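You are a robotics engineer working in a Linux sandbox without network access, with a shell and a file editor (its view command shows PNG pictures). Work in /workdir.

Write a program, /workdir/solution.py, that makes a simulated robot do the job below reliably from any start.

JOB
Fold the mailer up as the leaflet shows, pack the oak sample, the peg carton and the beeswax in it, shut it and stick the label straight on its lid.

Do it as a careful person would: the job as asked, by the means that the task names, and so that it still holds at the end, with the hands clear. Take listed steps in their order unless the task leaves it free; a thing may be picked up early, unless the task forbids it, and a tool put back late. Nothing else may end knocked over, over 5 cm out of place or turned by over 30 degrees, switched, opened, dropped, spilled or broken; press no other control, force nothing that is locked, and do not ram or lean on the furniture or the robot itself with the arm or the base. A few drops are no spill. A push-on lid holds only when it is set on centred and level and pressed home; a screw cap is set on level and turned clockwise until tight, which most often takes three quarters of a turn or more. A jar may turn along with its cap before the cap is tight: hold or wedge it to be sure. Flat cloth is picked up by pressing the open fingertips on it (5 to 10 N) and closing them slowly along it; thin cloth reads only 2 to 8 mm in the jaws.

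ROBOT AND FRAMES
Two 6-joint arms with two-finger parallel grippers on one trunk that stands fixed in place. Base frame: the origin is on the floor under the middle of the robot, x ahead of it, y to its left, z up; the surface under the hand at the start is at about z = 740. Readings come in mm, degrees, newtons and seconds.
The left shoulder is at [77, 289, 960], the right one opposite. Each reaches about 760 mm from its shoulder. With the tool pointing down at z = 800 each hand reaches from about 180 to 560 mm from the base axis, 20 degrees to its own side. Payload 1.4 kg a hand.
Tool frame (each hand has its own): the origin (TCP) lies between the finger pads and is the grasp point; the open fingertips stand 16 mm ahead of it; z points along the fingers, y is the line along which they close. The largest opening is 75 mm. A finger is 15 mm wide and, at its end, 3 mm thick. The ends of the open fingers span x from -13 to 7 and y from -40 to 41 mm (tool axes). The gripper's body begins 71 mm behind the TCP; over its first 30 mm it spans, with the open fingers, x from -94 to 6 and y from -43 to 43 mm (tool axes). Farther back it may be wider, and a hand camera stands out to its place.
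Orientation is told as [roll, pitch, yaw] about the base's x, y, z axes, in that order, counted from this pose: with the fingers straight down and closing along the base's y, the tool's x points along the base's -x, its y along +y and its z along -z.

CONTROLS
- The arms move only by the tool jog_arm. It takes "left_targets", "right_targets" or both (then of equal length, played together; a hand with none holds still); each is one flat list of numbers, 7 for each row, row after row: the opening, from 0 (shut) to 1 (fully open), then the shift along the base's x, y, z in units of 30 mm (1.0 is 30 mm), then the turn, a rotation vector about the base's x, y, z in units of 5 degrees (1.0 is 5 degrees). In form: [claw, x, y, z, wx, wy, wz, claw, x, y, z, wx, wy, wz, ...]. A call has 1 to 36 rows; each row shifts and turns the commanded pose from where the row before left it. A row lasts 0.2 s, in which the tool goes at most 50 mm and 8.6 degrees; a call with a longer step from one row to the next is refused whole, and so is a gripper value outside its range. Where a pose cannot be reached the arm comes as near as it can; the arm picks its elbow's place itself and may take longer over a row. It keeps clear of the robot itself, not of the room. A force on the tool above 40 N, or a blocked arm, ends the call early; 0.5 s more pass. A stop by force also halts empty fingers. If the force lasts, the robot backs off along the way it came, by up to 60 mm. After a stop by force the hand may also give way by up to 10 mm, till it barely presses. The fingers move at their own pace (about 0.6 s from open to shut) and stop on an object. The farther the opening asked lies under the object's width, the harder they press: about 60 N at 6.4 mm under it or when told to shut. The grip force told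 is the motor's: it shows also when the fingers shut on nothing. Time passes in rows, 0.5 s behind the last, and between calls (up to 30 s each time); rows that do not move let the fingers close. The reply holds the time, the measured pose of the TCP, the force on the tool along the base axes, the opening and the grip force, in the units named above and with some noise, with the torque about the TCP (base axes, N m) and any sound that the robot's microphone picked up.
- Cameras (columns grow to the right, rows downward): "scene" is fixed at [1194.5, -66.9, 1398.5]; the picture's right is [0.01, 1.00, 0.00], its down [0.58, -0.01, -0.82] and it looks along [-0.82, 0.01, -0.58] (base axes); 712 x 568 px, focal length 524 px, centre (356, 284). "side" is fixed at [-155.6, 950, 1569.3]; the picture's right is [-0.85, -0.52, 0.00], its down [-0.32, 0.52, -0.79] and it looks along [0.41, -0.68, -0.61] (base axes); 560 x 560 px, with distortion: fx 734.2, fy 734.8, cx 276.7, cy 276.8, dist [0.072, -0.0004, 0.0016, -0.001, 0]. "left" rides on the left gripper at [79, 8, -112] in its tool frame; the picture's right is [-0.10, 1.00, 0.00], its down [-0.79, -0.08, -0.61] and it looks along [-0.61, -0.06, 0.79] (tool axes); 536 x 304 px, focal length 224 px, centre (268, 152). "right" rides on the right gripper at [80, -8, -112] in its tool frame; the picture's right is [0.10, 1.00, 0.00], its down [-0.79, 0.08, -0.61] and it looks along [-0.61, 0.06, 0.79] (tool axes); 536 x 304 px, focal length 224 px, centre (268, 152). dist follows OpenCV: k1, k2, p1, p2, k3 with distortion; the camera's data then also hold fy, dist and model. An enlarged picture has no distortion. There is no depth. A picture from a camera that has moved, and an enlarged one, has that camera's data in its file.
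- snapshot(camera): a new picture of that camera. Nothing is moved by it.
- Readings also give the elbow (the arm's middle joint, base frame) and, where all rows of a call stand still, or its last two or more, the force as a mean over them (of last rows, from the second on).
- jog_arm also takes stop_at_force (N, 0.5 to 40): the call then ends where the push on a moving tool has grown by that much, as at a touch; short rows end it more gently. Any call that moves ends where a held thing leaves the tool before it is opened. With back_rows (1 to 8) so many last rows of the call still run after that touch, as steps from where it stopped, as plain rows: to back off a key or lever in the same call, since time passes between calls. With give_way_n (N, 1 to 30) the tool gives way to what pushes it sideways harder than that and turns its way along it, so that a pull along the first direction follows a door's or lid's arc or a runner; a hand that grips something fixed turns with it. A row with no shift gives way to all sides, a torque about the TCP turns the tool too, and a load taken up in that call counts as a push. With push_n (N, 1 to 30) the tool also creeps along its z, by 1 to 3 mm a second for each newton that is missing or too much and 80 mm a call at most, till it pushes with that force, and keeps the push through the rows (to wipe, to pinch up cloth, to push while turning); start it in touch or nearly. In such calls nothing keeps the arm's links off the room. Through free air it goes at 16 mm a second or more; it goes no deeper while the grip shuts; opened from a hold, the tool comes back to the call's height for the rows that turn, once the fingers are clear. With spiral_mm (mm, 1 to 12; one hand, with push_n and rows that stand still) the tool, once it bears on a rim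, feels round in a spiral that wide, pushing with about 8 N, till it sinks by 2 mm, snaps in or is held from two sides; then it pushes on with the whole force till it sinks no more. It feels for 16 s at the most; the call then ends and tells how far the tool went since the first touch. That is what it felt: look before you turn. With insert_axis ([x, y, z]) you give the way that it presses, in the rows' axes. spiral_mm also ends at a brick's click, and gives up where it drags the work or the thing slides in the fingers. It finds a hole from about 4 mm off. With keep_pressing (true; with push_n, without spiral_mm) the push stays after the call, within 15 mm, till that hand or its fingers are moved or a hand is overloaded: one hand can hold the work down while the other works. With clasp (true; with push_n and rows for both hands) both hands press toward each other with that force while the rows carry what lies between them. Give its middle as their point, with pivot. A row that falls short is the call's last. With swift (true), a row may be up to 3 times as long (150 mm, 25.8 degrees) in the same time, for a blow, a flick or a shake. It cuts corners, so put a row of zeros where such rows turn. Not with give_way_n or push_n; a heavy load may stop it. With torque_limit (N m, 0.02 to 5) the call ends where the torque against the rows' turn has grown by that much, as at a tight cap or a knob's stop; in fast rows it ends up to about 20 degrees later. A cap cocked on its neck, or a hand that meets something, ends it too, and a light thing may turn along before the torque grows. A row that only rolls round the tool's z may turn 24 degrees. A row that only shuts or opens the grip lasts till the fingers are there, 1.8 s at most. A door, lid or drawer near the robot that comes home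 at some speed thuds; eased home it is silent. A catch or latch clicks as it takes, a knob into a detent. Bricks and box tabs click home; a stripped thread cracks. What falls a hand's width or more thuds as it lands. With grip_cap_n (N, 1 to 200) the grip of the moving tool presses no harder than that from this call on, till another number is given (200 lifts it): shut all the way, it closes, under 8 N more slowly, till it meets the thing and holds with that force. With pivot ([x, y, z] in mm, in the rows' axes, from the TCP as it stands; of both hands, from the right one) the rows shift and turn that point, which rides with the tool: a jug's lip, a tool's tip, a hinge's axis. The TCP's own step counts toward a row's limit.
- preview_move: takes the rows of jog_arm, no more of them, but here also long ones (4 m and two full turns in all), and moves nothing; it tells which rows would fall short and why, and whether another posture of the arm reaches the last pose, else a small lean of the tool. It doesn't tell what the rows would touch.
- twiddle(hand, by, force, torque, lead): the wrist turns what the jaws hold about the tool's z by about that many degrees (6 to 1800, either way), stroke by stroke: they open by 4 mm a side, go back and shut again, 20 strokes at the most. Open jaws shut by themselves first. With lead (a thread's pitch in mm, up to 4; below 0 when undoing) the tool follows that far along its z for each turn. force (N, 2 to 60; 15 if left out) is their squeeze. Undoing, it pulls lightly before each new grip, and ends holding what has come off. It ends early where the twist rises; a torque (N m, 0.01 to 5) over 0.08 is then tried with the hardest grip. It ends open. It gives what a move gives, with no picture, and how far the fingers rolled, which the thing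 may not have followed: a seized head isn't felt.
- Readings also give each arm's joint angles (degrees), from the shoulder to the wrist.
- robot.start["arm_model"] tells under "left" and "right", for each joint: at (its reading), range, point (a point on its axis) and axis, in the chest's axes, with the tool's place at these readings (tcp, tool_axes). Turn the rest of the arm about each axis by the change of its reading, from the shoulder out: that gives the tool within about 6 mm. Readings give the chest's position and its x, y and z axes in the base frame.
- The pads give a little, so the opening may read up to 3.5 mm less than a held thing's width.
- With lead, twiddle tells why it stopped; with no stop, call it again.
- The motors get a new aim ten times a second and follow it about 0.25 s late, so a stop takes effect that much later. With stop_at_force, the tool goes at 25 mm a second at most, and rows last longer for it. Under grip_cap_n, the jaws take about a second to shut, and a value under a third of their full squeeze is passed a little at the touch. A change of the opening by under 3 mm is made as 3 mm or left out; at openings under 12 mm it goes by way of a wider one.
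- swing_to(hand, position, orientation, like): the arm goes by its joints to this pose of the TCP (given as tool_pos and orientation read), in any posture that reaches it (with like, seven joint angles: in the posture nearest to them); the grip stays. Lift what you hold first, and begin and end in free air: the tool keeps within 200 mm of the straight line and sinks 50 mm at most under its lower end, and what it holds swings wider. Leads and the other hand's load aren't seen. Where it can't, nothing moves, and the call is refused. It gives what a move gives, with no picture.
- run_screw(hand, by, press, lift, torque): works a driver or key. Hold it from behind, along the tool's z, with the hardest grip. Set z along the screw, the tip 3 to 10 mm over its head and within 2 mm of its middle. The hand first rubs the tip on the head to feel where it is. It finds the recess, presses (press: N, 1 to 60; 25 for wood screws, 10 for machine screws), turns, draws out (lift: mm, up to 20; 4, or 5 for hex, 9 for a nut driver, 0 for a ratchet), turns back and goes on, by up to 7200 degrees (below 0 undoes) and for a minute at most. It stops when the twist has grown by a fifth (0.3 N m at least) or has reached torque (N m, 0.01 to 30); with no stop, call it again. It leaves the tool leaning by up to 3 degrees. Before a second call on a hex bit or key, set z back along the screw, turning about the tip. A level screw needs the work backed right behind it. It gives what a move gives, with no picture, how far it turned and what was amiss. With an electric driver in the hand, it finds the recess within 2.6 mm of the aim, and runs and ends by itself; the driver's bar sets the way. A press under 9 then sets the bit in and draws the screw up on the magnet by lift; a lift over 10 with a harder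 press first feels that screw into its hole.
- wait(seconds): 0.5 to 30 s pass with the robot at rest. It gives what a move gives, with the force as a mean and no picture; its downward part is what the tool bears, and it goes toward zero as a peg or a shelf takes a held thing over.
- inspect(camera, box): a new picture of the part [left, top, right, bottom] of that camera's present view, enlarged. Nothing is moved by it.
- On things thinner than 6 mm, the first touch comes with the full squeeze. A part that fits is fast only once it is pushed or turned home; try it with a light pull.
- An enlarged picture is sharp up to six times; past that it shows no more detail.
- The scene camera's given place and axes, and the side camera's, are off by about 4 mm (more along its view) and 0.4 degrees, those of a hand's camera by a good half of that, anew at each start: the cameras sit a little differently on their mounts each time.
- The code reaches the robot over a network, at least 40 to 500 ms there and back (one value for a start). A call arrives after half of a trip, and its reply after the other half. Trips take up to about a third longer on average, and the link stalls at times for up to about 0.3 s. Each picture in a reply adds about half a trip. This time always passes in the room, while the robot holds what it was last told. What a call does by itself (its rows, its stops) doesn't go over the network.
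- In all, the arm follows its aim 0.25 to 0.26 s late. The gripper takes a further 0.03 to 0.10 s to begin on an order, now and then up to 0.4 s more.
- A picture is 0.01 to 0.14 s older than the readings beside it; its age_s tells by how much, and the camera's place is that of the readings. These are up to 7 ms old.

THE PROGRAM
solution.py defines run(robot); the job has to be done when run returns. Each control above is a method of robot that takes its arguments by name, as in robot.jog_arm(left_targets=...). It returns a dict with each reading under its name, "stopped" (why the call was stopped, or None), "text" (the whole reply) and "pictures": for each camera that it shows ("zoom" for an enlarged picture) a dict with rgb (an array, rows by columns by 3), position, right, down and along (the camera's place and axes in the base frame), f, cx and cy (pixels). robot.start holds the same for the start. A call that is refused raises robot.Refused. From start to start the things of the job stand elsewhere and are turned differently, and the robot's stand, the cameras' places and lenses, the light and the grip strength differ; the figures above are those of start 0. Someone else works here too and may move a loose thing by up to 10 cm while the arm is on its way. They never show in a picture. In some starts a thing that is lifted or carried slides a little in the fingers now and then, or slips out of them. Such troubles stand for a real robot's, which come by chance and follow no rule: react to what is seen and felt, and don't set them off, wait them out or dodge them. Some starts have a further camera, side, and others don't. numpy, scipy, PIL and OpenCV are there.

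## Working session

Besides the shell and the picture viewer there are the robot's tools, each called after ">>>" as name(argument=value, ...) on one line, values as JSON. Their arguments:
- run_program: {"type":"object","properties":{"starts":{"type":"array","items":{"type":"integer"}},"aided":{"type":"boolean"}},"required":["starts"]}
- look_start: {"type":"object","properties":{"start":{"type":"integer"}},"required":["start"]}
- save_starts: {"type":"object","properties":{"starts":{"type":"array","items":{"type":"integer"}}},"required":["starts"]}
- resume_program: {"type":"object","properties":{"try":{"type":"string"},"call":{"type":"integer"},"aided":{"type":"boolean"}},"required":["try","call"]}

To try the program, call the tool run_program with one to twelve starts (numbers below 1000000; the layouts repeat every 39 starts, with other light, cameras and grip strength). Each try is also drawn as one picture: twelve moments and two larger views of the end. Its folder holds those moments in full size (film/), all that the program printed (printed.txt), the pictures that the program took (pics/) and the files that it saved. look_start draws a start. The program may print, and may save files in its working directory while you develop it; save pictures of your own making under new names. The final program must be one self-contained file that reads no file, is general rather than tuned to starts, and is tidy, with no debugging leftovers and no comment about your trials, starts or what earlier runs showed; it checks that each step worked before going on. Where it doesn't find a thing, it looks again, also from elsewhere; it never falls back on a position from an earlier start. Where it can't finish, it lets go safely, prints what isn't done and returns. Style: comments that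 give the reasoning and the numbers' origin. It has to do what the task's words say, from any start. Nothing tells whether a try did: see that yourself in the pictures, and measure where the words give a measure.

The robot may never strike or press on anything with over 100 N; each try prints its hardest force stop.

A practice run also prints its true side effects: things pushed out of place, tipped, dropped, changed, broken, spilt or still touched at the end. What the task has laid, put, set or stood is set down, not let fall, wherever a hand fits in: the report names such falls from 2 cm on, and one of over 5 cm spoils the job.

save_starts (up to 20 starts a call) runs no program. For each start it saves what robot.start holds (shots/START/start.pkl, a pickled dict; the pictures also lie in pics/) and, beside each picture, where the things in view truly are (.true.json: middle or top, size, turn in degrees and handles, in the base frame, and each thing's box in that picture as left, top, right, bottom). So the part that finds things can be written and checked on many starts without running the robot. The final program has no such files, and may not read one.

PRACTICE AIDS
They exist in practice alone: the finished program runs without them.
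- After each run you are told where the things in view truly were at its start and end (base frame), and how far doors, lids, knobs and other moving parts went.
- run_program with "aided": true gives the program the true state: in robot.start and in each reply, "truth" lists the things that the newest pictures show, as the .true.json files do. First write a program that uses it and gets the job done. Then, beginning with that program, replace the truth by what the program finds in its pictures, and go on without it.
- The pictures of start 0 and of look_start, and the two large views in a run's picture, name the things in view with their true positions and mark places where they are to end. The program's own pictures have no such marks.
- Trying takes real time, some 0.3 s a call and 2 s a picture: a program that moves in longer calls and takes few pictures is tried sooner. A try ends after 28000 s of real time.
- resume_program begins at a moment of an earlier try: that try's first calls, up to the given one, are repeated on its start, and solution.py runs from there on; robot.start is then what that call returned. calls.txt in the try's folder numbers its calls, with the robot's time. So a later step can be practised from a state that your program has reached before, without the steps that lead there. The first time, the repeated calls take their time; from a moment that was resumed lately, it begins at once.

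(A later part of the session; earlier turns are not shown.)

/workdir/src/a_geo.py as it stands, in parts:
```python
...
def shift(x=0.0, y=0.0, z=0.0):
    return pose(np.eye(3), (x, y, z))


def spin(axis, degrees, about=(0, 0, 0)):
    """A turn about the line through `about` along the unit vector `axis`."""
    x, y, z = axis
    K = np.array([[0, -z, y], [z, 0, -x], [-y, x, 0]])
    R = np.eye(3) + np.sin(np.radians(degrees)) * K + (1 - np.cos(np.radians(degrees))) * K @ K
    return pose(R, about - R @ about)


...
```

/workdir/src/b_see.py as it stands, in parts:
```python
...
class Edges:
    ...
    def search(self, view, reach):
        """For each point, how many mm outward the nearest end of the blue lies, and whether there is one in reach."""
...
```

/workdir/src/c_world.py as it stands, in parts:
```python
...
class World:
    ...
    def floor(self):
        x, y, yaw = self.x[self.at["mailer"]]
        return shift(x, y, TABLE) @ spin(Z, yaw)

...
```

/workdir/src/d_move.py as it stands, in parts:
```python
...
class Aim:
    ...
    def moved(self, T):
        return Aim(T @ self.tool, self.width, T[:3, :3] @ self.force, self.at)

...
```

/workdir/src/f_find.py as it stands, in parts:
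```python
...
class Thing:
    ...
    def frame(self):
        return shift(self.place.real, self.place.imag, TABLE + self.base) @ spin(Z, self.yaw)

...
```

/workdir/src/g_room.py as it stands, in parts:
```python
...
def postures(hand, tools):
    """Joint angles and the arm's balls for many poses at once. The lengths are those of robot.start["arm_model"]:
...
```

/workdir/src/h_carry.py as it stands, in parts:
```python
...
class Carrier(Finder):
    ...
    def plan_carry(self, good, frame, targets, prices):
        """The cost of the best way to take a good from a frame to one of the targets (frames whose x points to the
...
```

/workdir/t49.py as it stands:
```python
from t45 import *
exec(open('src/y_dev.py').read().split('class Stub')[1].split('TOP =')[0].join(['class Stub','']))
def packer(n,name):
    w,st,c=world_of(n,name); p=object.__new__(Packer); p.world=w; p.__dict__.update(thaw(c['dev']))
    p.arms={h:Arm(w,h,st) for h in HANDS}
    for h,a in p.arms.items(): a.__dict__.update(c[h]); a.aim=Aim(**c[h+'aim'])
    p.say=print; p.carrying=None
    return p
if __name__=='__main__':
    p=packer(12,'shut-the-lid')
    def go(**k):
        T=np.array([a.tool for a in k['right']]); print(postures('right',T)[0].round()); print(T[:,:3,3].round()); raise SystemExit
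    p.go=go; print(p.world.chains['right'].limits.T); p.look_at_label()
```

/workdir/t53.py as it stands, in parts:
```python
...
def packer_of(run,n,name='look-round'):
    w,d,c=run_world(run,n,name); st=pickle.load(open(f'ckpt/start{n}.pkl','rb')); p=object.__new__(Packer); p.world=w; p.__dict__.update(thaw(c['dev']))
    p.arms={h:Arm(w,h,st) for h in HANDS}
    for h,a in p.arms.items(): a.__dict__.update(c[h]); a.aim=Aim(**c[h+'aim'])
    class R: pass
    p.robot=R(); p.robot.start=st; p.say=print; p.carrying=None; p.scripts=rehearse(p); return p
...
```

```bash
cd /workdir; cat src/h_carry.py; python3 - <<'EOF'
import glob,re,collections,numpy as np
S=collections.defaultdict(list)
for f in glob.glob('runs/06[1-9]_start*/log.txt'):
    for l in open(f):
        m=re.match(r'   seen (\d+) (.*?) (\d\.\d+) .* err (\S+) (\S+) (\S+) z=(\d+) tilt=(\d+)( old)?',l)
        if m and int(m[1])>30: S[m[2]].append((float(m[3]),np.hypot(float(m[4]),float(m[5])),int(m[7]),int(m[8]),bool(m[9]),f.split('/')[1],int(m[1])))
for k,v in S.items():
    good=[x[0] for x in v if x[1]<12]; print(k,len(v),'good',np.round(np.percentile(good,[0,2,10,50]),2))
    print('  low',[x for x in sorted(v) if x[1]<12][:4]); print('  bad',[(x[0],round(x[1]),*x[2:]) for x in v if x[1]>=12][:14])
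EOF
```

```text
# ---------------------------------------------------------------- carrying the goods

# The lean toward the camera lifts the fingers' wide blades over the box's wall; the grip may be off the middle.
GRIP_SHAPES = np.array([(lean, along) for lean in (10, 18, 26, 34) for along in (-14, 0, 14)])
GRIPS = [touch((along, 0, 4), -Z, 0, (lean, 0), OPEN) for lean, along in GRIP_SHAPES]
# Enough for 60 g at a friction of 0.3 with a wide margin, and too little to dent a carton.
LIGHT_GRIP = 12


def shortfall(margins):
    return np.maximum(1 - margins, 0) ** 2


class Carrier(Finder):
    """The goods stand on the left, so the left hand carries them."""

    def hand_margins(self, hand, tools, boxes, width=OPEN):
        points = hand_points(tools, width)[0]
        return np.min([*arm_margins(self.world, self.room, hand, tools), self.room.clearance(points, boxes).min(1) / 6,
                       off_body(hand_points(tools, OPEN)[0]).min(1) / 16], 0)

    def card_boxes(self):
        """The panels that stand up, made thick toward their outer faces."""
        return [(frame, (*PANELS[name][3].min(0)[:2], -20), (*PANELS[name][3].max(0)[:2], 9 if "outer" in name else CARD))
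                for name, frame in self.world.frames().items()
                if name.split()[-1] in ("front", "back", "lid", "tuck", "wing", "outer", "ear") and frame[2, 2] < 0.9]

    def obstacles(self, good):
        room = self.room
        return room.feeder() + self.card_boxes() + room.boxes([other for other in room.goods if other is not good])

    def grip_costs(self, good, frames, width, above):
        """For each frame and grip, how short of room the arm is down there and at the pose `above` it."""
        tools = [(np.array(frames)[:, None] @ np.array([lift(grip).tool for grip in GRIPS])).reshape(-1, 4, 4)
                 for lift in (lambda grip: grip, above)]
        margins = np.minimum(*(self.hand_margins("left", part, self.obstacles(good), width) for part in tools))
        return shortfall(margins).reshape(len(frames), -1)

    def plan_carry(self, good, frame, targets, prices):
        """The cost of the best way to take a good from a frame to one of the targets (frames whose x points to the
        hand's camera); the grip, in the good's frame; and the frame that the good ends in."""
        turns = np.array([spin(Z, turn) for turn in range(0, 360, 20 if good.corner else 180)])
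        take = self.grip_costs(good, frame @ turns, OPEN, lambda grip: grip.drawn_back(100))
        put = self.grip_costs(good, targets, good.size[1] + 7, lambda grip: grip.moved(shift(z=80))) + np.reshape(prices, (-1, 1))
        lean, along = GRIP_SHAPES.T
        costs = take.min(0) + put.min(0) + 0.002 * np.abs(lean - 16) + np.abs(along) * (9 if good.corner else 0.004)
        k = costs.argmin()
        turn = turns[take[:, k].argmin()]
        return costs[k] - np.min(prices), GRIPS[k].moved(turn), targets[put[:, k].argmin()] @ inverse(turn)

    def look_for(self, good):
        """Tells whether the left hand sees the good where it was; if it doesn't see it at all, both search for it."""
        place, yaw = good.place, good.yaw
        if not self.spot(good, self.toned([self.steady_view("left")]), 170):
            self.search_for(good)
            return False
        return abs(good.place - place) < 20 and abs(good.yaw - yaw) < 15

    def come_over(self, good, targets, prices):
        """Takes the open hand to just above the good, looking again on the way. Returns the plan that still holds."""
        for _ in range(6):
            cost, grip, target = self.plan_carry(good, good.frame(), targets, prices)
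            if cost > 0.7:
                self.push_free(good, targets[:12], prices[:12])
                continue
            self.travel("left", grip.drawn_back(100).moved(good.frame()), 100)
            if self.look_for(good):
                self.go(left=[grip.drawn_back(50).moved(good.frame())])
                if self.look_for(good):
                    return grip, target
        raise Hindered(f"the {good.name} cannot be reached")

    def push_free(self, good, targets, prices):
        """Pushes a good that is too far, too near or too hemmed in for a grip by 80 mm, with the shut fingertips."""
        boxes, choices = self.obstacles(good), []
        for way in heading(np.arange(0, 360, 30)):
            line, track = good.place - way * np.arange(80), good.place + way * np.linspace(20, 90, 5)
            behind = line[good.beyond(line, good.place, good.yaw) < 18][-1]
            hooks = [touch(solid(behind, TABLE + 3), -Z, camera, solid(lean * way, 0))
                     for lean in (0, 18, 36) for camera in range(0, 360, 30)]
            costs = shortfall(np.min([self.hand_margins("left", np.array([pose_of(hook).tool for hook in hooks]), boxes, 0)
                                      for pose_of in (lambda hook: hook, lambda hook: hook.drawn_back(45),
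                                                      lambda hook: hook.moved(shift(*solid(98 * way, 0))))], 0))
            costs += np.repeat((0, 0.05, 0.15), 12)
            room = min(self.room.clearance(solid(track, TABLE + 8), boxes).min(), -self.room.off_table(track).max() - 30)
            then = self.plan_carry(good, shift(*solid(80 * way, 0)) @ good.frame(), targets, prices)[0]
            choices.append((costs.min() + shortfall(room / 60) + np.sqrt(then) / 3, way, hooks[costs.argmin()], costs.min()))
        _, way, hook, cost = min(choices, key=lambda choice: choice[0])
        self.require(cost < 1, f"no finger fits behind the {good.name}")
        end = hook.moved(shift(*solid(98 * way, 0)))
        self.travel("left", hook.drawn_back(45), 100)
        self.go(left=[hook], within=3, speed=80)
        self.push(60, 1, left=[end.but(force=solid(1.5 * way, 0))]); self.show("pushed free", "left")
        self.go(left=[end.moved(shift(*solid(-12 * way, 12))), end.moved(shift(*solid(-12 * way, 60)))])
        good.place += 80 * way

    def carry(self, good, targets, prices, height, by=NOTHING):
        """Takes a good to the best of the targets and sets it down. On the way its bottom is so high, and it comes
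        straight in from the offset `by`."""
        arm = self.arms["left"]
        self.stand_by("right")
        grip, target = self.come_over(good, targets, prices)
        around, down = grip.moved(good.frame()), grip.but(0).moved(target)
        self.go(left=[around], within=2, speed=90)
        self.push(rest=7, grip_cap_n=LIGHT_GRIP, left=[around.but(0)]); self.show("gripped", "left")
        self.require(-5 < arm.width - good.size[1] < 3, f"the {good.name} is not in the jaws")
        self.carrying = good
        over = down.moved(shift(z=TABLE + height - target[2, 3]))
        self.go(left=self.route("left", over.moved(shift(*by)), height) + [over], speed=130, within=2)
        self.require(arm.width > good.size[1] - 6, f"the {good.name} has slipped from the jaws")
        self.push(70, left=[down.moved(shift(z=6))])
        self.push(25, 1, left=[down.but(force=-2.5 * Z)]); self.show("set", "left")
        self.carrying = None
        good.place, good.yaw, good.base = flat(target[:3, 3]), bearing(flat(target[:3, 0])), target[2, 3] - TABLE
        free = down.but(good.size[1] + 7)
        self.push(left=[down])
        self.push(rest=4, grip_cap_n=200, left=[free])
        self.go(left=[over.but(free.width).moved(shift(z=15))], speed=110)

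    def depots(self, good, busy):
        """Places on the table for a good that is in the way, and what speaks against each."""
        room = self.room
        places, yaws = (part.ravel() for part in np.meshgrid(grid(400 + 330j, 200, 280, 20), (90, 135, 180)))
        corners = places + heading(yaws) * np.array([[1], [-1]]) * (good.size[0] - good.size[1]) / 2
        others = [other.beyond(corners, other.place, other.yaw) for other in room.goods if other is not good]
        wood = Plan(cv2.blur(np.maximum(room.wood, room.blank), (5, 5)) < 0.6)
        # These are distances from the good's middle line; half of its width is 26 mm.
        prices = (shortfall((busy(corners).min(0) - 26) / 30) + shortfall((np.min(others, (0, 1)) - 26) / 35)
                  + shortfall((-room.off_table(corners).max(0) - 26) / 60) + shortfall((room.off_rest(corners).min(0) - 26) / 50)
                  + 0.2 * shortfall(np.maximum(wood(corners).min(0), 0) / 26) + np.abs(places - good.place) / 2000)
        best = np.argsort(prices + shortfall((480 - np.abs(places - flat(self.arms["left"].chain.points[0]))) / 20))[:60]
        return [shift(place.real, place.imag, TABLE) @ spin(Z, yaw) for place, yaw in zip(places[best], yaws[best])], prices[best]
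oak sample 253 good [0.42 0.47 0.55 0.69]
  low [(0.42, np.float64(7.3082145562373855), 751, 0, False, '061_start5', 509), (0.43, np.float64(5.103920062069938), 751, 0, False, '061_start11', 465), (0.44, np.float64(2.202271554554524), 748, 0, False, '066_start20', 461), (0.44, np.float64(5.656854249492381), 748, 0, False, '067_start116', 453)]
  bad [(0.71, 13, 748, 0, False, '062_start14', 437), (0.64, 29, 748, 0, False, '062_start14', 439), (0.62, 31, 748, 0, False, '065_start17', 441), (0.66, 17, 748, 0, False, '065_start17', 442), (0.65, 18, 748, 0, False, '065_start17', 443), (0.67, 20, 748, 0, False, '065_start17', 444), (0.68, 19, 748, 0, False, '065_start17', 445), (0.5, 46, 748, 0, False, '061_start10', 433), (0.37, 32, 748, 0, False, '061_start10', 435), (0.68, 17, 751, 0, False, '061_start1', 502), (0.0, 232, 748, 0, False, '067_start96', 477), (0.9, 12, 751, 0, False, '066_start26', 464), (0.61, 12, 748, 0, False, '068_start84', 31), (0.59, 13, 748, 0, False, '068_start84', 34)]
peg carton 242 good [0.55 0.62 0.68 0.79]
  low [(0.55, np.float64(4.438468204234429), 767, 0, False, '069_start95', 535), (0.59, np.float64(4.220189569201839), 767, 0, False, '067_start113', 443), (0.6, np.float64(2.3706539182259396), 767, 0, False, '067_start116', 489), (0.61, np.float64(3.8470768123342687), 767, 0, False, '062_start14', 479)]
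  bad [(0.58, 32, 748, 0, False, '062_start7', 456), (0.01, 387, 748, 0, False, '066_start20', 500), (0.71, 16, 767, 0, False, '062_start23', 515), (0.77, 12, 748, 0, False, '066_start26', 475), (0.8, 12, 748, 0, False, '068_start84', 541), (0.01, 361, 748, 0, False, '067_start105', 540), (0.0, 418, 748, 0, False, '069_start89', 537), (0.78, 18, 748, 0, False, '061_start2', 45)]
beeswax 273 good [0.22 0.75 0.87 0.91]
  low [(0.22, np.float64(7.539230729988305), 748, 0, False, '062_start16', 482), (0.65, np.float64(8.32586331859946), 748, 0, False, '062_start9', 500), (0.66, np.float64(3.0413812651491097), 748, 0, False, '066_start29', 461), (0.69, np.float64(5.015974481593781), 748, 0, False, '067_start116', 54)]
  bad [(0.95, 13, 783, 0, False, '068_start110', 521), (0.0, 220, 748, 0, False, '068_start90', 548), (0.93, 17, 748, 0, False, '061_start1', 32), (0.94, 13, 748, 0, False, '061_start1', 34), (0.93, 14, 748, 0, False, '061_start1', 36), (0.91, 14, 748, 0, False, '061_start1', 38), (0.94, 14, 748, 0, False, '061_start1', 564), (0.91, 14, 748, 0, False, '061_start1', 566), (0.91, 12, 748, 0, False, '068_start84', 560), (0.88, 13, 748, 0, False, '068_start84', 563), (0.0, 320, 748, 0, False, '069_start89', 601)]
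label 112 good [0.62 0.65 0.7  0.79]
  low [(0.62, np.float64(1.6401219466856725), 810, 2, False, '066_start20', 718), (0.62, np.float64(3.1144823004794873), 815, 0, False, '067_start112', 564), (0.65, np.float64(0.7615773105863908), 810, 2, False, '067_start116', 682), (0.65, np.float64(4.924428900898052), 810, 2, False, '061_start6', 675)]
  bad [(0.42, 775, 815, 0, False, '069_start91', 39), (0.35, 1082, 815, 0, False, '069_start91', 51), (0.58, 128, 815, 0, False, '061_start4', 588), (0.42, 896, 815, 0, False, '061_start12', 39)]
```

```bash
cd /workdir; grep -n "TROUBLE\|== " runs/069_start95/log.txt | cut -c1-120 | sed -n 1,60p
```

```text
7:== look round done at call 27 t=34
8:== make room done at call 28 t=35
24:== fold the right back ear done at call 86 t=111
32:== fold the right front ear done at call 116 t=152
43:== fold the left back ear done at call 160 t=218
51:== fold the left front ear done at call 189 t=259
61:== crease the right flap done at call 225 t=320
68:== crease the left flap done at call 250 t=363
79:== crease the front wall done at call 285 t=422
136:== raise the walls and roll the right side done at call 410 t=622
152:== roll the left side done at call 442 t=676
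153:== bring the box done at call 443 t=677
158:TROUBLE pack the oak sample is not in the jaws
166:== pack 0 done at call 487 t=742
171:TROUBLE pack the peg carton is not in the jaws
179:== pack 1 done at call 536 t=814
186:== pack 2 done at call 557 t=847
191:== raise the lid done at call 570 t=873
200:== fold the right wing done at call 594 t=911
211:== fold the left wing done at call 623 t=962
216:== crease the tuck flap done at call 634 t=979
226:== shut the lid done at call 657 t=1021
243:== stick the label done at call 703 t=1106
```

```bash
cd /workdir; sed -n 153,186p runs/069_start95/log.txt | cut -c1-200; grep -B6 -A8 "seen 588 label" runs/061_start4/log.txt | cut -c1-180; grep -c "is not in the jaws" runs/06[1-9]*/log.txt | grep -v ":0"; grep -h "pack.*is not in the jaws" runs/06[1-9]*/log.txt | sort | uniq -c
```

```text
== bring the box done at call 443 t=677
   look 445 171/481 [388.   -1.4 -82.2] fr=90 ba=88 li=-28 rfe=92 rbe=93 ro=90 rt=90 ri=90 lfe=92 lbe=93 lo=90 lt=90 li=90 | M=389,1,741,-82,0 rwt=85 lwt=87 row=90 low=90 rfe=90 riw=94 lfe=90 liw=92
   seen 449 oak sample 0.73 655+312j 172 err -1.8 -1.0 0.6 z=748 tilt=0
   seen 452 oak sample 0.66 654+311j 171 err -2.6 -1.5 -0.1 z=748 tilt=0
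455 t=694 gripped: l [-273  321   32] err[ 0 15 24] w39.0 g0 F[ 0 -6  2] M=389,1,741,-82,0 rwt=85 rfe=90 row=90 riw=94 rbe=90 lbe=90
TROUBLE pack the oak sample is not in the jaws
   look 462 156/487 [388.3  -1.6 -81.9] fr=90 ba=88 li=-28 rfe=92 rbe=93 ro=90 rt=90 ri=90 lfe=92 lbe=93 lo=90 lt=90 li=90 | M=389,1,741,-82,0 lwt=87 rwt=85 low=90 row=90 lfe=90 liw=92 rfe=90 riw=94
   look 464 160/488 [388.4  -1.6 -81.9] fr=90 ba=88 li=-28 rfe=92 rbe=93 ro=90 rt=90 ri=90 lfe=92 lbe=93 lo=90 lt=90 li=90 | M=389,1,741,-82,0 lwt=87 rwt=85 low=90 row=90 lfe=90 liw=92 rfe=90 riw=94
   seen 468 oak sample 0.73 656+311j 171 err -0.6 -1.5 0.3 z=748 tilt=0
   seen 471 oak sample 0.65 656+312j 171 err -1.1 -0.9 -0.0 z=748 tilt=0
476 t=722 gripped: l [-273  311    5] err[ 0  2 -2] w51.8 g14 F[1 1 1] M=389,1,741,-82,0 rwt=85 rfe=90 row=90 riw=94 rbe=90 lbe=90
481 t=735 set: l [0 2 7] err[ 0  2 -4] w51.8 g14 F[-3 -2  6] M=389,1,741,-82,0 bw=89 fw=89 liw=92 low=90 lbe=90 lfe=90 riw=94 lwt=87 row=90 rbe=90
   seen 486 oak sample 0.93 393-14j 99 err 0.8 -7.7 -0.5 z=751 tilt=0
== pack 0 done at call 487 t=742
   look 490 168/532 [388.6  -1.9 -82. ] fr=90 ba=88 li=-28 rfe=92 rbe=93 ro=90 rt=90 ri=90 lfe=92 lbe=93 lo=90 lt=90 li=90 | M=389,1,741,-82,0 lwt=87 rwt=85 low=90 row=90 liw=92 lfe=90 lbe=90 rfe=90
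   seen 494 peg carton 0.73 610+408j 6 err -2.2 -0.6 0.7 z=748 tilt=0
   seen 497 peg carton 0.74 609+408j 6 err -2.7 -0.8 1.1 z=748 tilt=0
502 t=764 gripped: l [-374  290   26] err[ 2 15 20] w14.7 g0 F[-1 10 -1] M=389,1,741,-82,0 rwt=85 rfe=90 row=90 riw=94 rbe=90 fw=89
TROUBLE pack the peg carton is not in the jaws
   look 509 181/519 [388.8  -1.5 -81.9] fr=90 ba=88 li=-28 rfe=92 rbe=93 ro=90 rt=90 ri=90 lfe=92 lbe=93 lo=90 lt=90 li=90 | M=389,1,741,-82,0 lwt=87 rwt=85 low=90 liw=92 lfe=90 lbe=90 row=90 rfe=90
   look 511 186/520 [388.6  -1.4 -82. ] fr=90 ba=88 li=-28 rfe=92 rbe=93 ro=90 rt=90 ri=90 lfe=92 lbe=93 lo=90 lt=90 li=90 | M=389,1,741,-82,0 lwt=87 rwt=85 low=90 liw=92 lfe=90 lbe=90 row=90 rfe=90
   seen 515 peg carton 0.70 609+412j 5 err -3.3 -0.8 0.1 z=748 tilt=0
   seen 518 peg carton 0.74 609+413j 6 err -3.0 -0.1 0.7 z=748 tilt=0
523 t=794 gripped: l [-382  286   12] err[-2 10  5] w49.0 g14 F[ 0 -2  0] M=389,1,741,-82,0 rwt=85 rfe=90 row=90 riw=94 rbe=90 fw=89
530 t=808 set: l [ 4  4 31] err[4 4 5] w48.8 g12 F[0 1 5] M=389,1,741,-82,0 bw=89 fw=89 liw=92 riw=94 lwt=87 low=90 lbe=90 rwt=85 row=90 rbe=90
   seen 535 peg carton 0.55 395+2j 99 err 1.7 4.1 0.5 z=767 tilt=0
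== pack 1 done at call 536 t=814
   look 539 176/518 [388.2  -1.2 -81.9] fr=90 ba=88 li=-28 rfe=92 rbe=93 ro=90 rt=90 ri=90 lfe=92 lbe=93 lo=90 lt=90 li=90 | M=389,1,741,-82,0 lwt=87 rwt=85 row=90 low=90 rfe=90 riw=94 liw=92 lfe=90
   seen 543 beeswax 0.90 411+378j 0 err -0.6 -6.2 0.0 z=748 tilt=0
   seen 546 beeswax 0.87 413+377j 1 err 0.6 -6.6 0.0 z=748 tilt=0
548 t=833 gripped: l [-370   77    6] err[ 1 -1 -1] w53.1 g12 F[0 1 3] M=389,1,741,-82,0 rwt=85 rfe=90 row=90 riw=94 lbe=90 low=90 rbe=90 liw=92
551 t=841 set: l [-3 -2 41] err[-3 -2 -1] w53.2 g12 F[-1 -1  5] M=389,1,741,-82,0 fw=89 bw=89 liw=92 lwt=87 low=90 lfe=90 lbe=90 riw=94 rwt=85 row=90
   seen 556 beeswax 0.92 385+3j 1 err -0.5 -6.3 0.0 z=783 tilt=0
== pack 2 done at call 557 t=847
573 t=960 down: l [-34 -35  67] err[ -9 -10  -4] w74.9 g0 F[ 0  1 12] M=393,5,741,-90,0 rwt=84 rfe=91 rlw=94 row=90 riw=95 fw=89 tf=88 li=92 lfe=90 lwt=93
574 t=962 home: l [-35 -34  67] err[-10 -10  -5] w74.9 g0 F[-1 -1 20] M=393,5,741,-90,0 rwt=84 rfe=91 rlw=94 row=90 riw=95 fw=89 tf=88 li=92 lfe=90 lwt=93
575 t=964 off: l [-26 -21 103] err[-1  3  0] w75.0 g0 F[ 0 -2 -2] M=393,5,741,-90,0 rwt=84 rfe=91 rlw=94 row=90 riw=95 li=92 fw=89 tf=88 lwt=93 lfe=90
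   look 578 314/630 [389.4   6.2 -90.8] fr=89 ba=89 li=88 tu=87 rfe=98 rbe=93 ro=90 rt=90 ri=90 rw=96 lfe=97 lbe=92 lo=90 lt=90 li=90 lw=94 | M=393,5,741,-90,0 rwt=84 rfe=91 rlw=94
== shut the lid done at call 581 t=974
   look 584 251/583 [392.    5.6 -90.7] fr=89 ba=89 li=89 tu=87 rfe=98 rbe=93 ro=90 rt=90 ri=90 rw=96 lfe=97 lbe=92 lo=90 lt=90 li=90 lw=94 | M=393,6,741,-90,0 lwt=93 rwt=84 low=90
   seen 588 label 0.58 216-404j -1 err -101.9 77.5 73.6 z=815 tilt=0
label plan (np.float64(0.29147637737845017), np.float64(0.0), -1, np.int64(55), np.int64(45), 0)
596 t=1002 label pinched: r [ 439 -171   85] err[0 0 0] w0.0 g37 F[-3  0  2] M=393,6,741,-90,0 lwt=93 low=90 liw=87 llw=95 lbe=90 li=91 fw=89 tf=88 bw=91
597 t=1005 label peeled: r [ 407 -171  177] err[0 0 2] w0.0 g38 F[ 0 -1 -2] M=393,6,741,-90,0 lwt=93 low=90 liw=87 llw=95 lbe=90 li=91 fw=89 tf=88 bw=91
   seen 599 label 0.72 317-477j 105 err -1.4 4.4 -0.5 z=815 tilt=0
label plan (np.float64(0.417), np.float64(37.5), 1, np.int64(66), np.int64(66), 180)
607 t=1022 label pinched: r [482 -95  91] err[3 3 4] w0.2 g50 F[1 5 0] M=393,6,741,-90,0 lwt=93 low=90 liw=87 llw=95 lbe=90 li=91 fw=89 tf=88 bw=91
608 t=1026 label peeled: r [471 -56 177] err[ 3 -1  2] w0.2 g50 F[ 1 -1 -3] M=393,6,741,-90,0 lwt=93 low=90 liw=87 llw=95 lbe=90 li=91 fw=89 tf=88 bw=91
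   look 612 260/594 [390.    5.9 -90.8] fr=89 ba=89 li=89 tu=87 rfe=98 rbe=93 ro=90 rt=90 ri=90 rw=96 lfe=97 lbe=92 lo=90 lt=90 li=90 lw=94 | M=393,6,741,-90,0 lwt=93 rwt=84 li=91 
runs/061_start2/log.txt:1
runs/061_start36/log.txt:1
runs/062_start22/log.txt:4
runs/062_start9/log.txt:1
runs/066_start16/log.txt:3
runs/066_start30/log.txt:2
runs/067_start110/log.txt:3
runs/067_start90/log.txt:2
runs/067_start95/log.txt:3
runs/068_start55/log.txt:3
runs/068_start88/log.txt:1
runs/069_start95/log.txt:2
      1 TROUBLE pack the beeswax is not in the jaws
      1 TROUBLE pack the oak sample is not in the jaws
      1 TROUBLE pack the peg carton is not in the jaws
```

```bash
cd /workdir; grep -H "gripped" runs/06[1-9]*/log.txt | python3 -c "
import sys,re,numpy as np
for l in sys.stdin:
    m=re.search(r'runs/(\S+)/log.txt:(\d+).*gripped: l \[(.*?)\] err\[(.*?)\] w(\S+) g(\d+)',l)
    e=np.array(m[4].split(),float)
    if np.linalg.norm(e)>6: print(m[1],m[2],m[3],e,m[5],m[6])
"; grep -c "pushed free" runs/06[1-9]*/log.txt | grep -v ":0"; grep -n "453\|454\|455" runs/069_start95/calls.txt | head; grep -n "^   45[3-5]" runs/069_start95/log.txt; cat > t72.py <<'EOF'
from t53 import *
for a in sys.argv[1:]:
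    run,n=a.split('/'); p=packer_of(run,int(n),'bring-the-box'); floor=p.world.floor()
    for good in p.room.goods:
        tg=[floor @ shift(z=3) @ spin(Z, 180)]
        cost,grip,t=p.plan_carry(good,good.frame(),tg,[0]); T=grip.moved(good.frame()).tool
        print(a,good.name,np.round(good.place),round(good.yaw),round(cost,2),'lean',np.degrees(np.arccos(-T[2,2])).round(),postures('left',T[None])[0].round())
EOF
python3 t72.py 069/95
```

```text
061_start2 50 -310  -90   20 [ 0. -5. 13.] 27.5 2
061_start2 66 -309  -83   12 [-3.  6.  4.] 48.8 13
062_start15 415 -276  -29    8 [0. 6. 1.] 49.5 9
062_start18 444 -247  -53    7 [0. 6. 1.] 49.1 14
062_start22 449 -288   56    4 [ 0. -6. -3.] 52.8 10
062_start23 526 -371   32    3 [ 3. -4. -4.] 53.6 12
069_start95 455 -273  321   32 [ 0. 15. 24.] 39.0 0
069_start95 502 -374  290   26 [ 2. 15. 20.] 14.7 0
069_start95 523 -382  286   12 [-2. 10.  5.] 49.0 14
runs/061_start10/log.txt:2
runs/061_start3/log.txt:1
runs/062_start14/log.txt:1
runs/066_start29/log.txt:2
runs/066_start33/log.txt:1
runs/067_start114/log.txt:1
runs/067_start115/log.txt:1
runs/067_start116/log.txt:1
runs/068_start88/log.txt:1
runs/068_start90/log.txt:1
runs/069_start88/log.txt:1
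runs/069_start92/log.txt:1
302:302 454.9 s jog_arm
303:303 455.1 s snapshot
304:304 455.2 s snapshot
453:453 690.4 s jog_arm
454:454 691.5 s jog_arm
455:455 694.1 s jog_arm
069/95 oak sample (656+311j) -9 0.08 lean 26.0 [[ -2.  74.  37.  43.  85. -10.]]
069/95 peg carton (610+410j) 5 0.01 lean 18.0 [[-12.  74.  37.  51.  88.  -7.]]
069/95 beeswax (413+382j) 1 0.03 lean 10.0 [[-11.  36. 110.  35.  80. -91.]]
```

```bash
cd /workdir; cat src/l_label.py; grep -n "FOUND\|Thing(" src/*.py
```

```text
# ---------------------------------------------------------------- the label

# Where the leaflet shows the label, in the mailer's frame.
LABEL_SPOT = shift(20.5, 0, 72)
# The label hangs 87 mm from the grip, and has to pass over the feeder and the box.
LABEL_WAY = 175
LID_HOLDS = [aim((89, 27, 73), -59, (22, 8)), aim((89, 20, 73), -75, (28, 14)), aim((88, 0, 73), -90, (25, 8))]


def label_jaws(slant, side, tilt, free, width=0.0):
    """The jaws round the label's near end, in its frame. They come in `slant` degrees off its length, with either
    `side` up, and the label is bent up by `tilt` about a line `free` mm from the grip."""
    grip, fingers = np.array([-22 * sin(slant), -37, 0]), np.array([sin(slant), cos(slant), 0])
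    level = pose(np.c_[np.cross(side * Z, fingers), side * Z, fingers], grip) @ shift(z=-12)
    return Aim(spin(-X, tilt, grip + free * Y) @ level, width)


def under_edge(slant, side, tilt, raised, behind=0.0):
    """The lower pad on the label's edge while that is bent up by `raised` degrees, 29 mm from the feeder's rim.
    The upper fingertip stays 13 mm over the label."""
    width = np.interp(raised, (0, tilt), (min((17 * sin(tilt) + 13) / cos(tilt), OPEN), 16))
    edge = 29 * np.array([0, cos(tilt) - cos(raised), sin(raised) - sin(tilt)])
    return label_jaws(slant, side, tilt, 16, width).moved(shift(*edge + (width / 2 - behind) * np.array([0, sin(tilt), cos(tilt)])))


def laying(slant, side, tilt, turn, free, width=0.0, back=0.0):
    return label_jaws(slant, side, tilt, free, width).moved(LABEL_SPOT @ spin(Z, turn) @ shift(y=-back))


def leaving(*plan):
    return [laying(*plan, 14, 14, back) for back in (0, 36)]


class Labeller(Shutter):
    """The feeder stands on the right, so the right hand takes the label."""

    def plan_label(self):
        """The grip's slant and side, the tilts at the feeder and on the lid, and the label's turn on the lid."""
        feeder, box = self.room.feeder()[:1], [(self.world.floor(), (-95, -61, 0), (95, 61, 60))]
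        slants, sides, tilts = np.arange(-75, 76, 7.5), (1, -1), np.array([30, 40, 45, 50, 55, 60, 66])

        def costs(frame, boxes, poses):
            aims = [[one.moved(frame) for one in poses(slant, side, tilt)] for slant in slants for side in sides for tilt in tilts]
            margins = []
            for stage in [*zip(*aims), [raised_to(way[-1], TABLE + LABEL_WAY) for way in aims]]:
                tools, widths = np.array([one.tool for one in stage]), np.array([one.width for one in stage])
                margins += [self.hand_margins("right", tools, boxes, widths), (hand_points(tools, widths)[0][..., 2].min(1) - TABLE) / 12]
            return shortfall(np.min(margins, 0)).reshape(-1, len(tilts))

        take = 0.004 * np.abs(tilts - 57) + costs(self.room.label.frame(), feeder, lambda *grip: [
            under_edge(*grip, 0, 7), under_edge(*grip, 0, 7).drawn_back(35), label_jaws(*grip, 16), label_jaws(*grip, 90)])
        plans = []
        for turn in (0, 180):
            lay = 0.006 * np.abs(tilts - 45) + costs(self.world.floor(), feeder + box, lambda *grip: [*leaving(*grip, turn), laying(*grip, turn, 87)])
            for k, (slant, side) in enumerate((slant, side) for slant in slants for side in sides):
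                gap = self.best_hold(leaving(slant, side, tilts[lay[k].argmin()], turn))[1]
                plans.append((take[k].min() + lay[k].min() + shortfall(gap / 30) + 0.002 * abs(slant) + turn / 1000,
                              slant, side, tilts[take[k].argmin()], tilts[lay[k].argmin()], turn))
        self.say('label plan', min(plans))
        self.require(min(plans)[0] < 1.5, "the label cannot be reached")
        return min(plans)[1:]

    def look_at_label(self):
        """Looks down on the label's place with the right hand; tells whether the label is there."""
        label = self.room.label
        overs = [aim(solid(label.place, TABLE + 140), camera, solid(lean * heading(camera), 0), OPEN)
                 for lean in (0, -12, 12) for camera in range(0, 360, 15)]
        margins = self.hand_margins("right", np.array([over.tool for over in overs]), self.room.feeder())
        self.travel("right", overs[np.argmax(np.minimum(margins, 2))], 120)
        return self.spot(label, self.toned([self.steady_view("right")]), 130)

    def squeeze(self):
        """Shuts the right hand as hard as it can, and returns the motor's force."""
        return self.push(rest=5, grip_cap_n=200, right=[self.arms["right"].aim.but(0)])["right_grip_force"]

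    def take_label(self):
        """Bends the label's free end up with the lower pad, pinches it and peels the label off."""
        self.park(*HANDS)
        self.survey()
        self.stand_by("left")
        empty = self.squeeze()
        if not self.look_at_label():
            self.search_for(self.room.label)
            self.require(self.look_at_label(), "the label does not show on the feeder")
        slant, side, tilt, *on_lid = self.plan_label()
        frame, self.label_plan = self.room.label.frame(), (slant, side, *on_lid)
        around = under_edge(slant, side, tilt, 0, 7).moved(frame)
        self.travel("right", around.drawn_back(35), 130, within=2)
        self.go(right=[around], within=1.5, speed=60)
        self.push(30, 1, right=[under_edge(slant, side, tilt, raised).moved(frame) for raised in steps(0, tilt, 12)])
        self.push(50, 4, grip_cap_n=200, right=[label_jaws(slant, side, tilt, 16).moved(frame)]); self.show("label pinched", "right")
        peeled = label_jaws(slant, side, tilt, 90).moved(frame)
        self.push(50, 1, right=[peeled, raised_to(peeled, TABLE + LABEL_WAY)]); self.show("label peeled", "right"); self.say('empty', empty)
        # The label reads only 0 to 0.4 mm, but the motor presses a third harder on it than on nothing.
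        self.require(self.squeeze() > 1.18 * empty or self.arms["right"].width > 0.15, "the label is not in the jaws")

    def best_hold(self, clear_of):
        """The way for the left hand to hold the shut box that keeps farthest from the right hand's aims, and that gap."""
        def gap(hold):
            both = self.placed("left", [hold] * len(clear_of)), self.placed("right", clear_of)
            return arms_apart(*[(np.array([one.tool for one in aims]), np.array([one.width for one in aims])) for aims in both]).min()

        return max(((hold, gap(hold)) for hold in LID_HOLDS), key=lambda pair: pair[1])

    def hold_lid(self, *clear_of):
        on = self.best_hold(clear_of)[0]
        self.travel("left", self.placed("left", [on.moved(shift(25, 0, 40))])[0], 105)
        self.move("left", on.moved(shift(z=7)), within=2)
        self.press("left", on, on.but(force=(-3, 0, -16)), rest=1); self.show("holds", "left")

    def lay_label(self):
        """Rolls the label on from its far end. The lower pad sticks to the glue, and is drawn out from under the tail."""
        plan = self.label_plan
        (over,) = self.placed("right", [laying(*plan, 87)])
        self.travel("right", raised_to(over, TABLE + LABEL_WAY), LABEL_WAY, speed=110)
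        with suppress(Hindered):
            self.survey((), 3, ("left", *self.fixed))
        self.move("right", laying(*plan, 87).moved(shift(z=14)), within=1.5, speed=90); self.show("label over", "right")
        # Once the glue has touched, drawing the hand back would take the box along.
        for free in (80, 14):
            with suppress(Hindered):
                self.press("right", laying(*plan, free), speed=40, rest=1); self.show("label laid", "right")
        opened, drawn = leaving(*plan)
        self.hold_lid(opened, drawn)
        self.press("right", opened, rest=3)
        self.press("right", drawn, speed=40, rest=1); self.show("label left", "right")
        self.move("right", drawn.moved(shift(z=35)))
        self.let_go("left")

    def wipe_label(self):
        """Strokes across the label with the shut fingertips, which are 15 mm wide, from its far end to its tail."""
        lanes = np.linspace(43, -43, 7) * cos(self.label_plan[-1])
        path = [touch(apply(LABEL_SPOT, (side * 32 * (-1) ** k, lane, 0)), -Z, -90, (20, 0), 0, (side * (-1) ** k, 0, -4))
                for k, lane in enumerate(lanes) for side in (-1, 1)]
        above = [end.but(force=NOTHING).moved(shift(z=8)) for end in (path[0], path[-1])]
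        self.stand_by("left")
        self.travel("right", self.placed("right", above)[0], 105, within=2)
        self.hold_lid(*path)
        self.press("right", *path, above[1], speed=70); self.show("wiped", "right")
        self.park("right")
        self.let_go("left")

    def check_label(self):
        label = self.room.label
        self.survey()
        spot = self.world.floor() @ LABEL_SPOT
        label.place, label.yaw, label.base = flat(spot[:3, 3]), bearing(flat(spot[:3, 0])), 70
        self.require(self.spot(label, self.toned([self.view(hand) for hand in HANDS]), 50), "the label is not on the lid")
        self.require(abs(label.yaw - bearing(flat(spot[:3, 0]))) < 6, "the label is crooked")
src/f_find.py:152:    return [Thing("oak sample", (95, 52, 16), 0, looks_like_oak), Thing("peg carton", (85, 50, 16), 0, looks_like_carton),
src/f_find.py:153:            Thing("beeswax", (54, 54, 17), 27, looks_like_wax)]
src/f_find.py:157:    return Thing("label", (76, 100, 0), 0, looks_like_label, 75)
src/g_room.py:187:FOUND = 0.42
src/g_room.py:247:        if score > FOUND:
src/g_room.py:249:        return score > FOUND
src/n_job.py:78:            inside = Thing(good.name, good.size, good.corner, good.looks if base > CARD else looks_unlike_card, base)
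```

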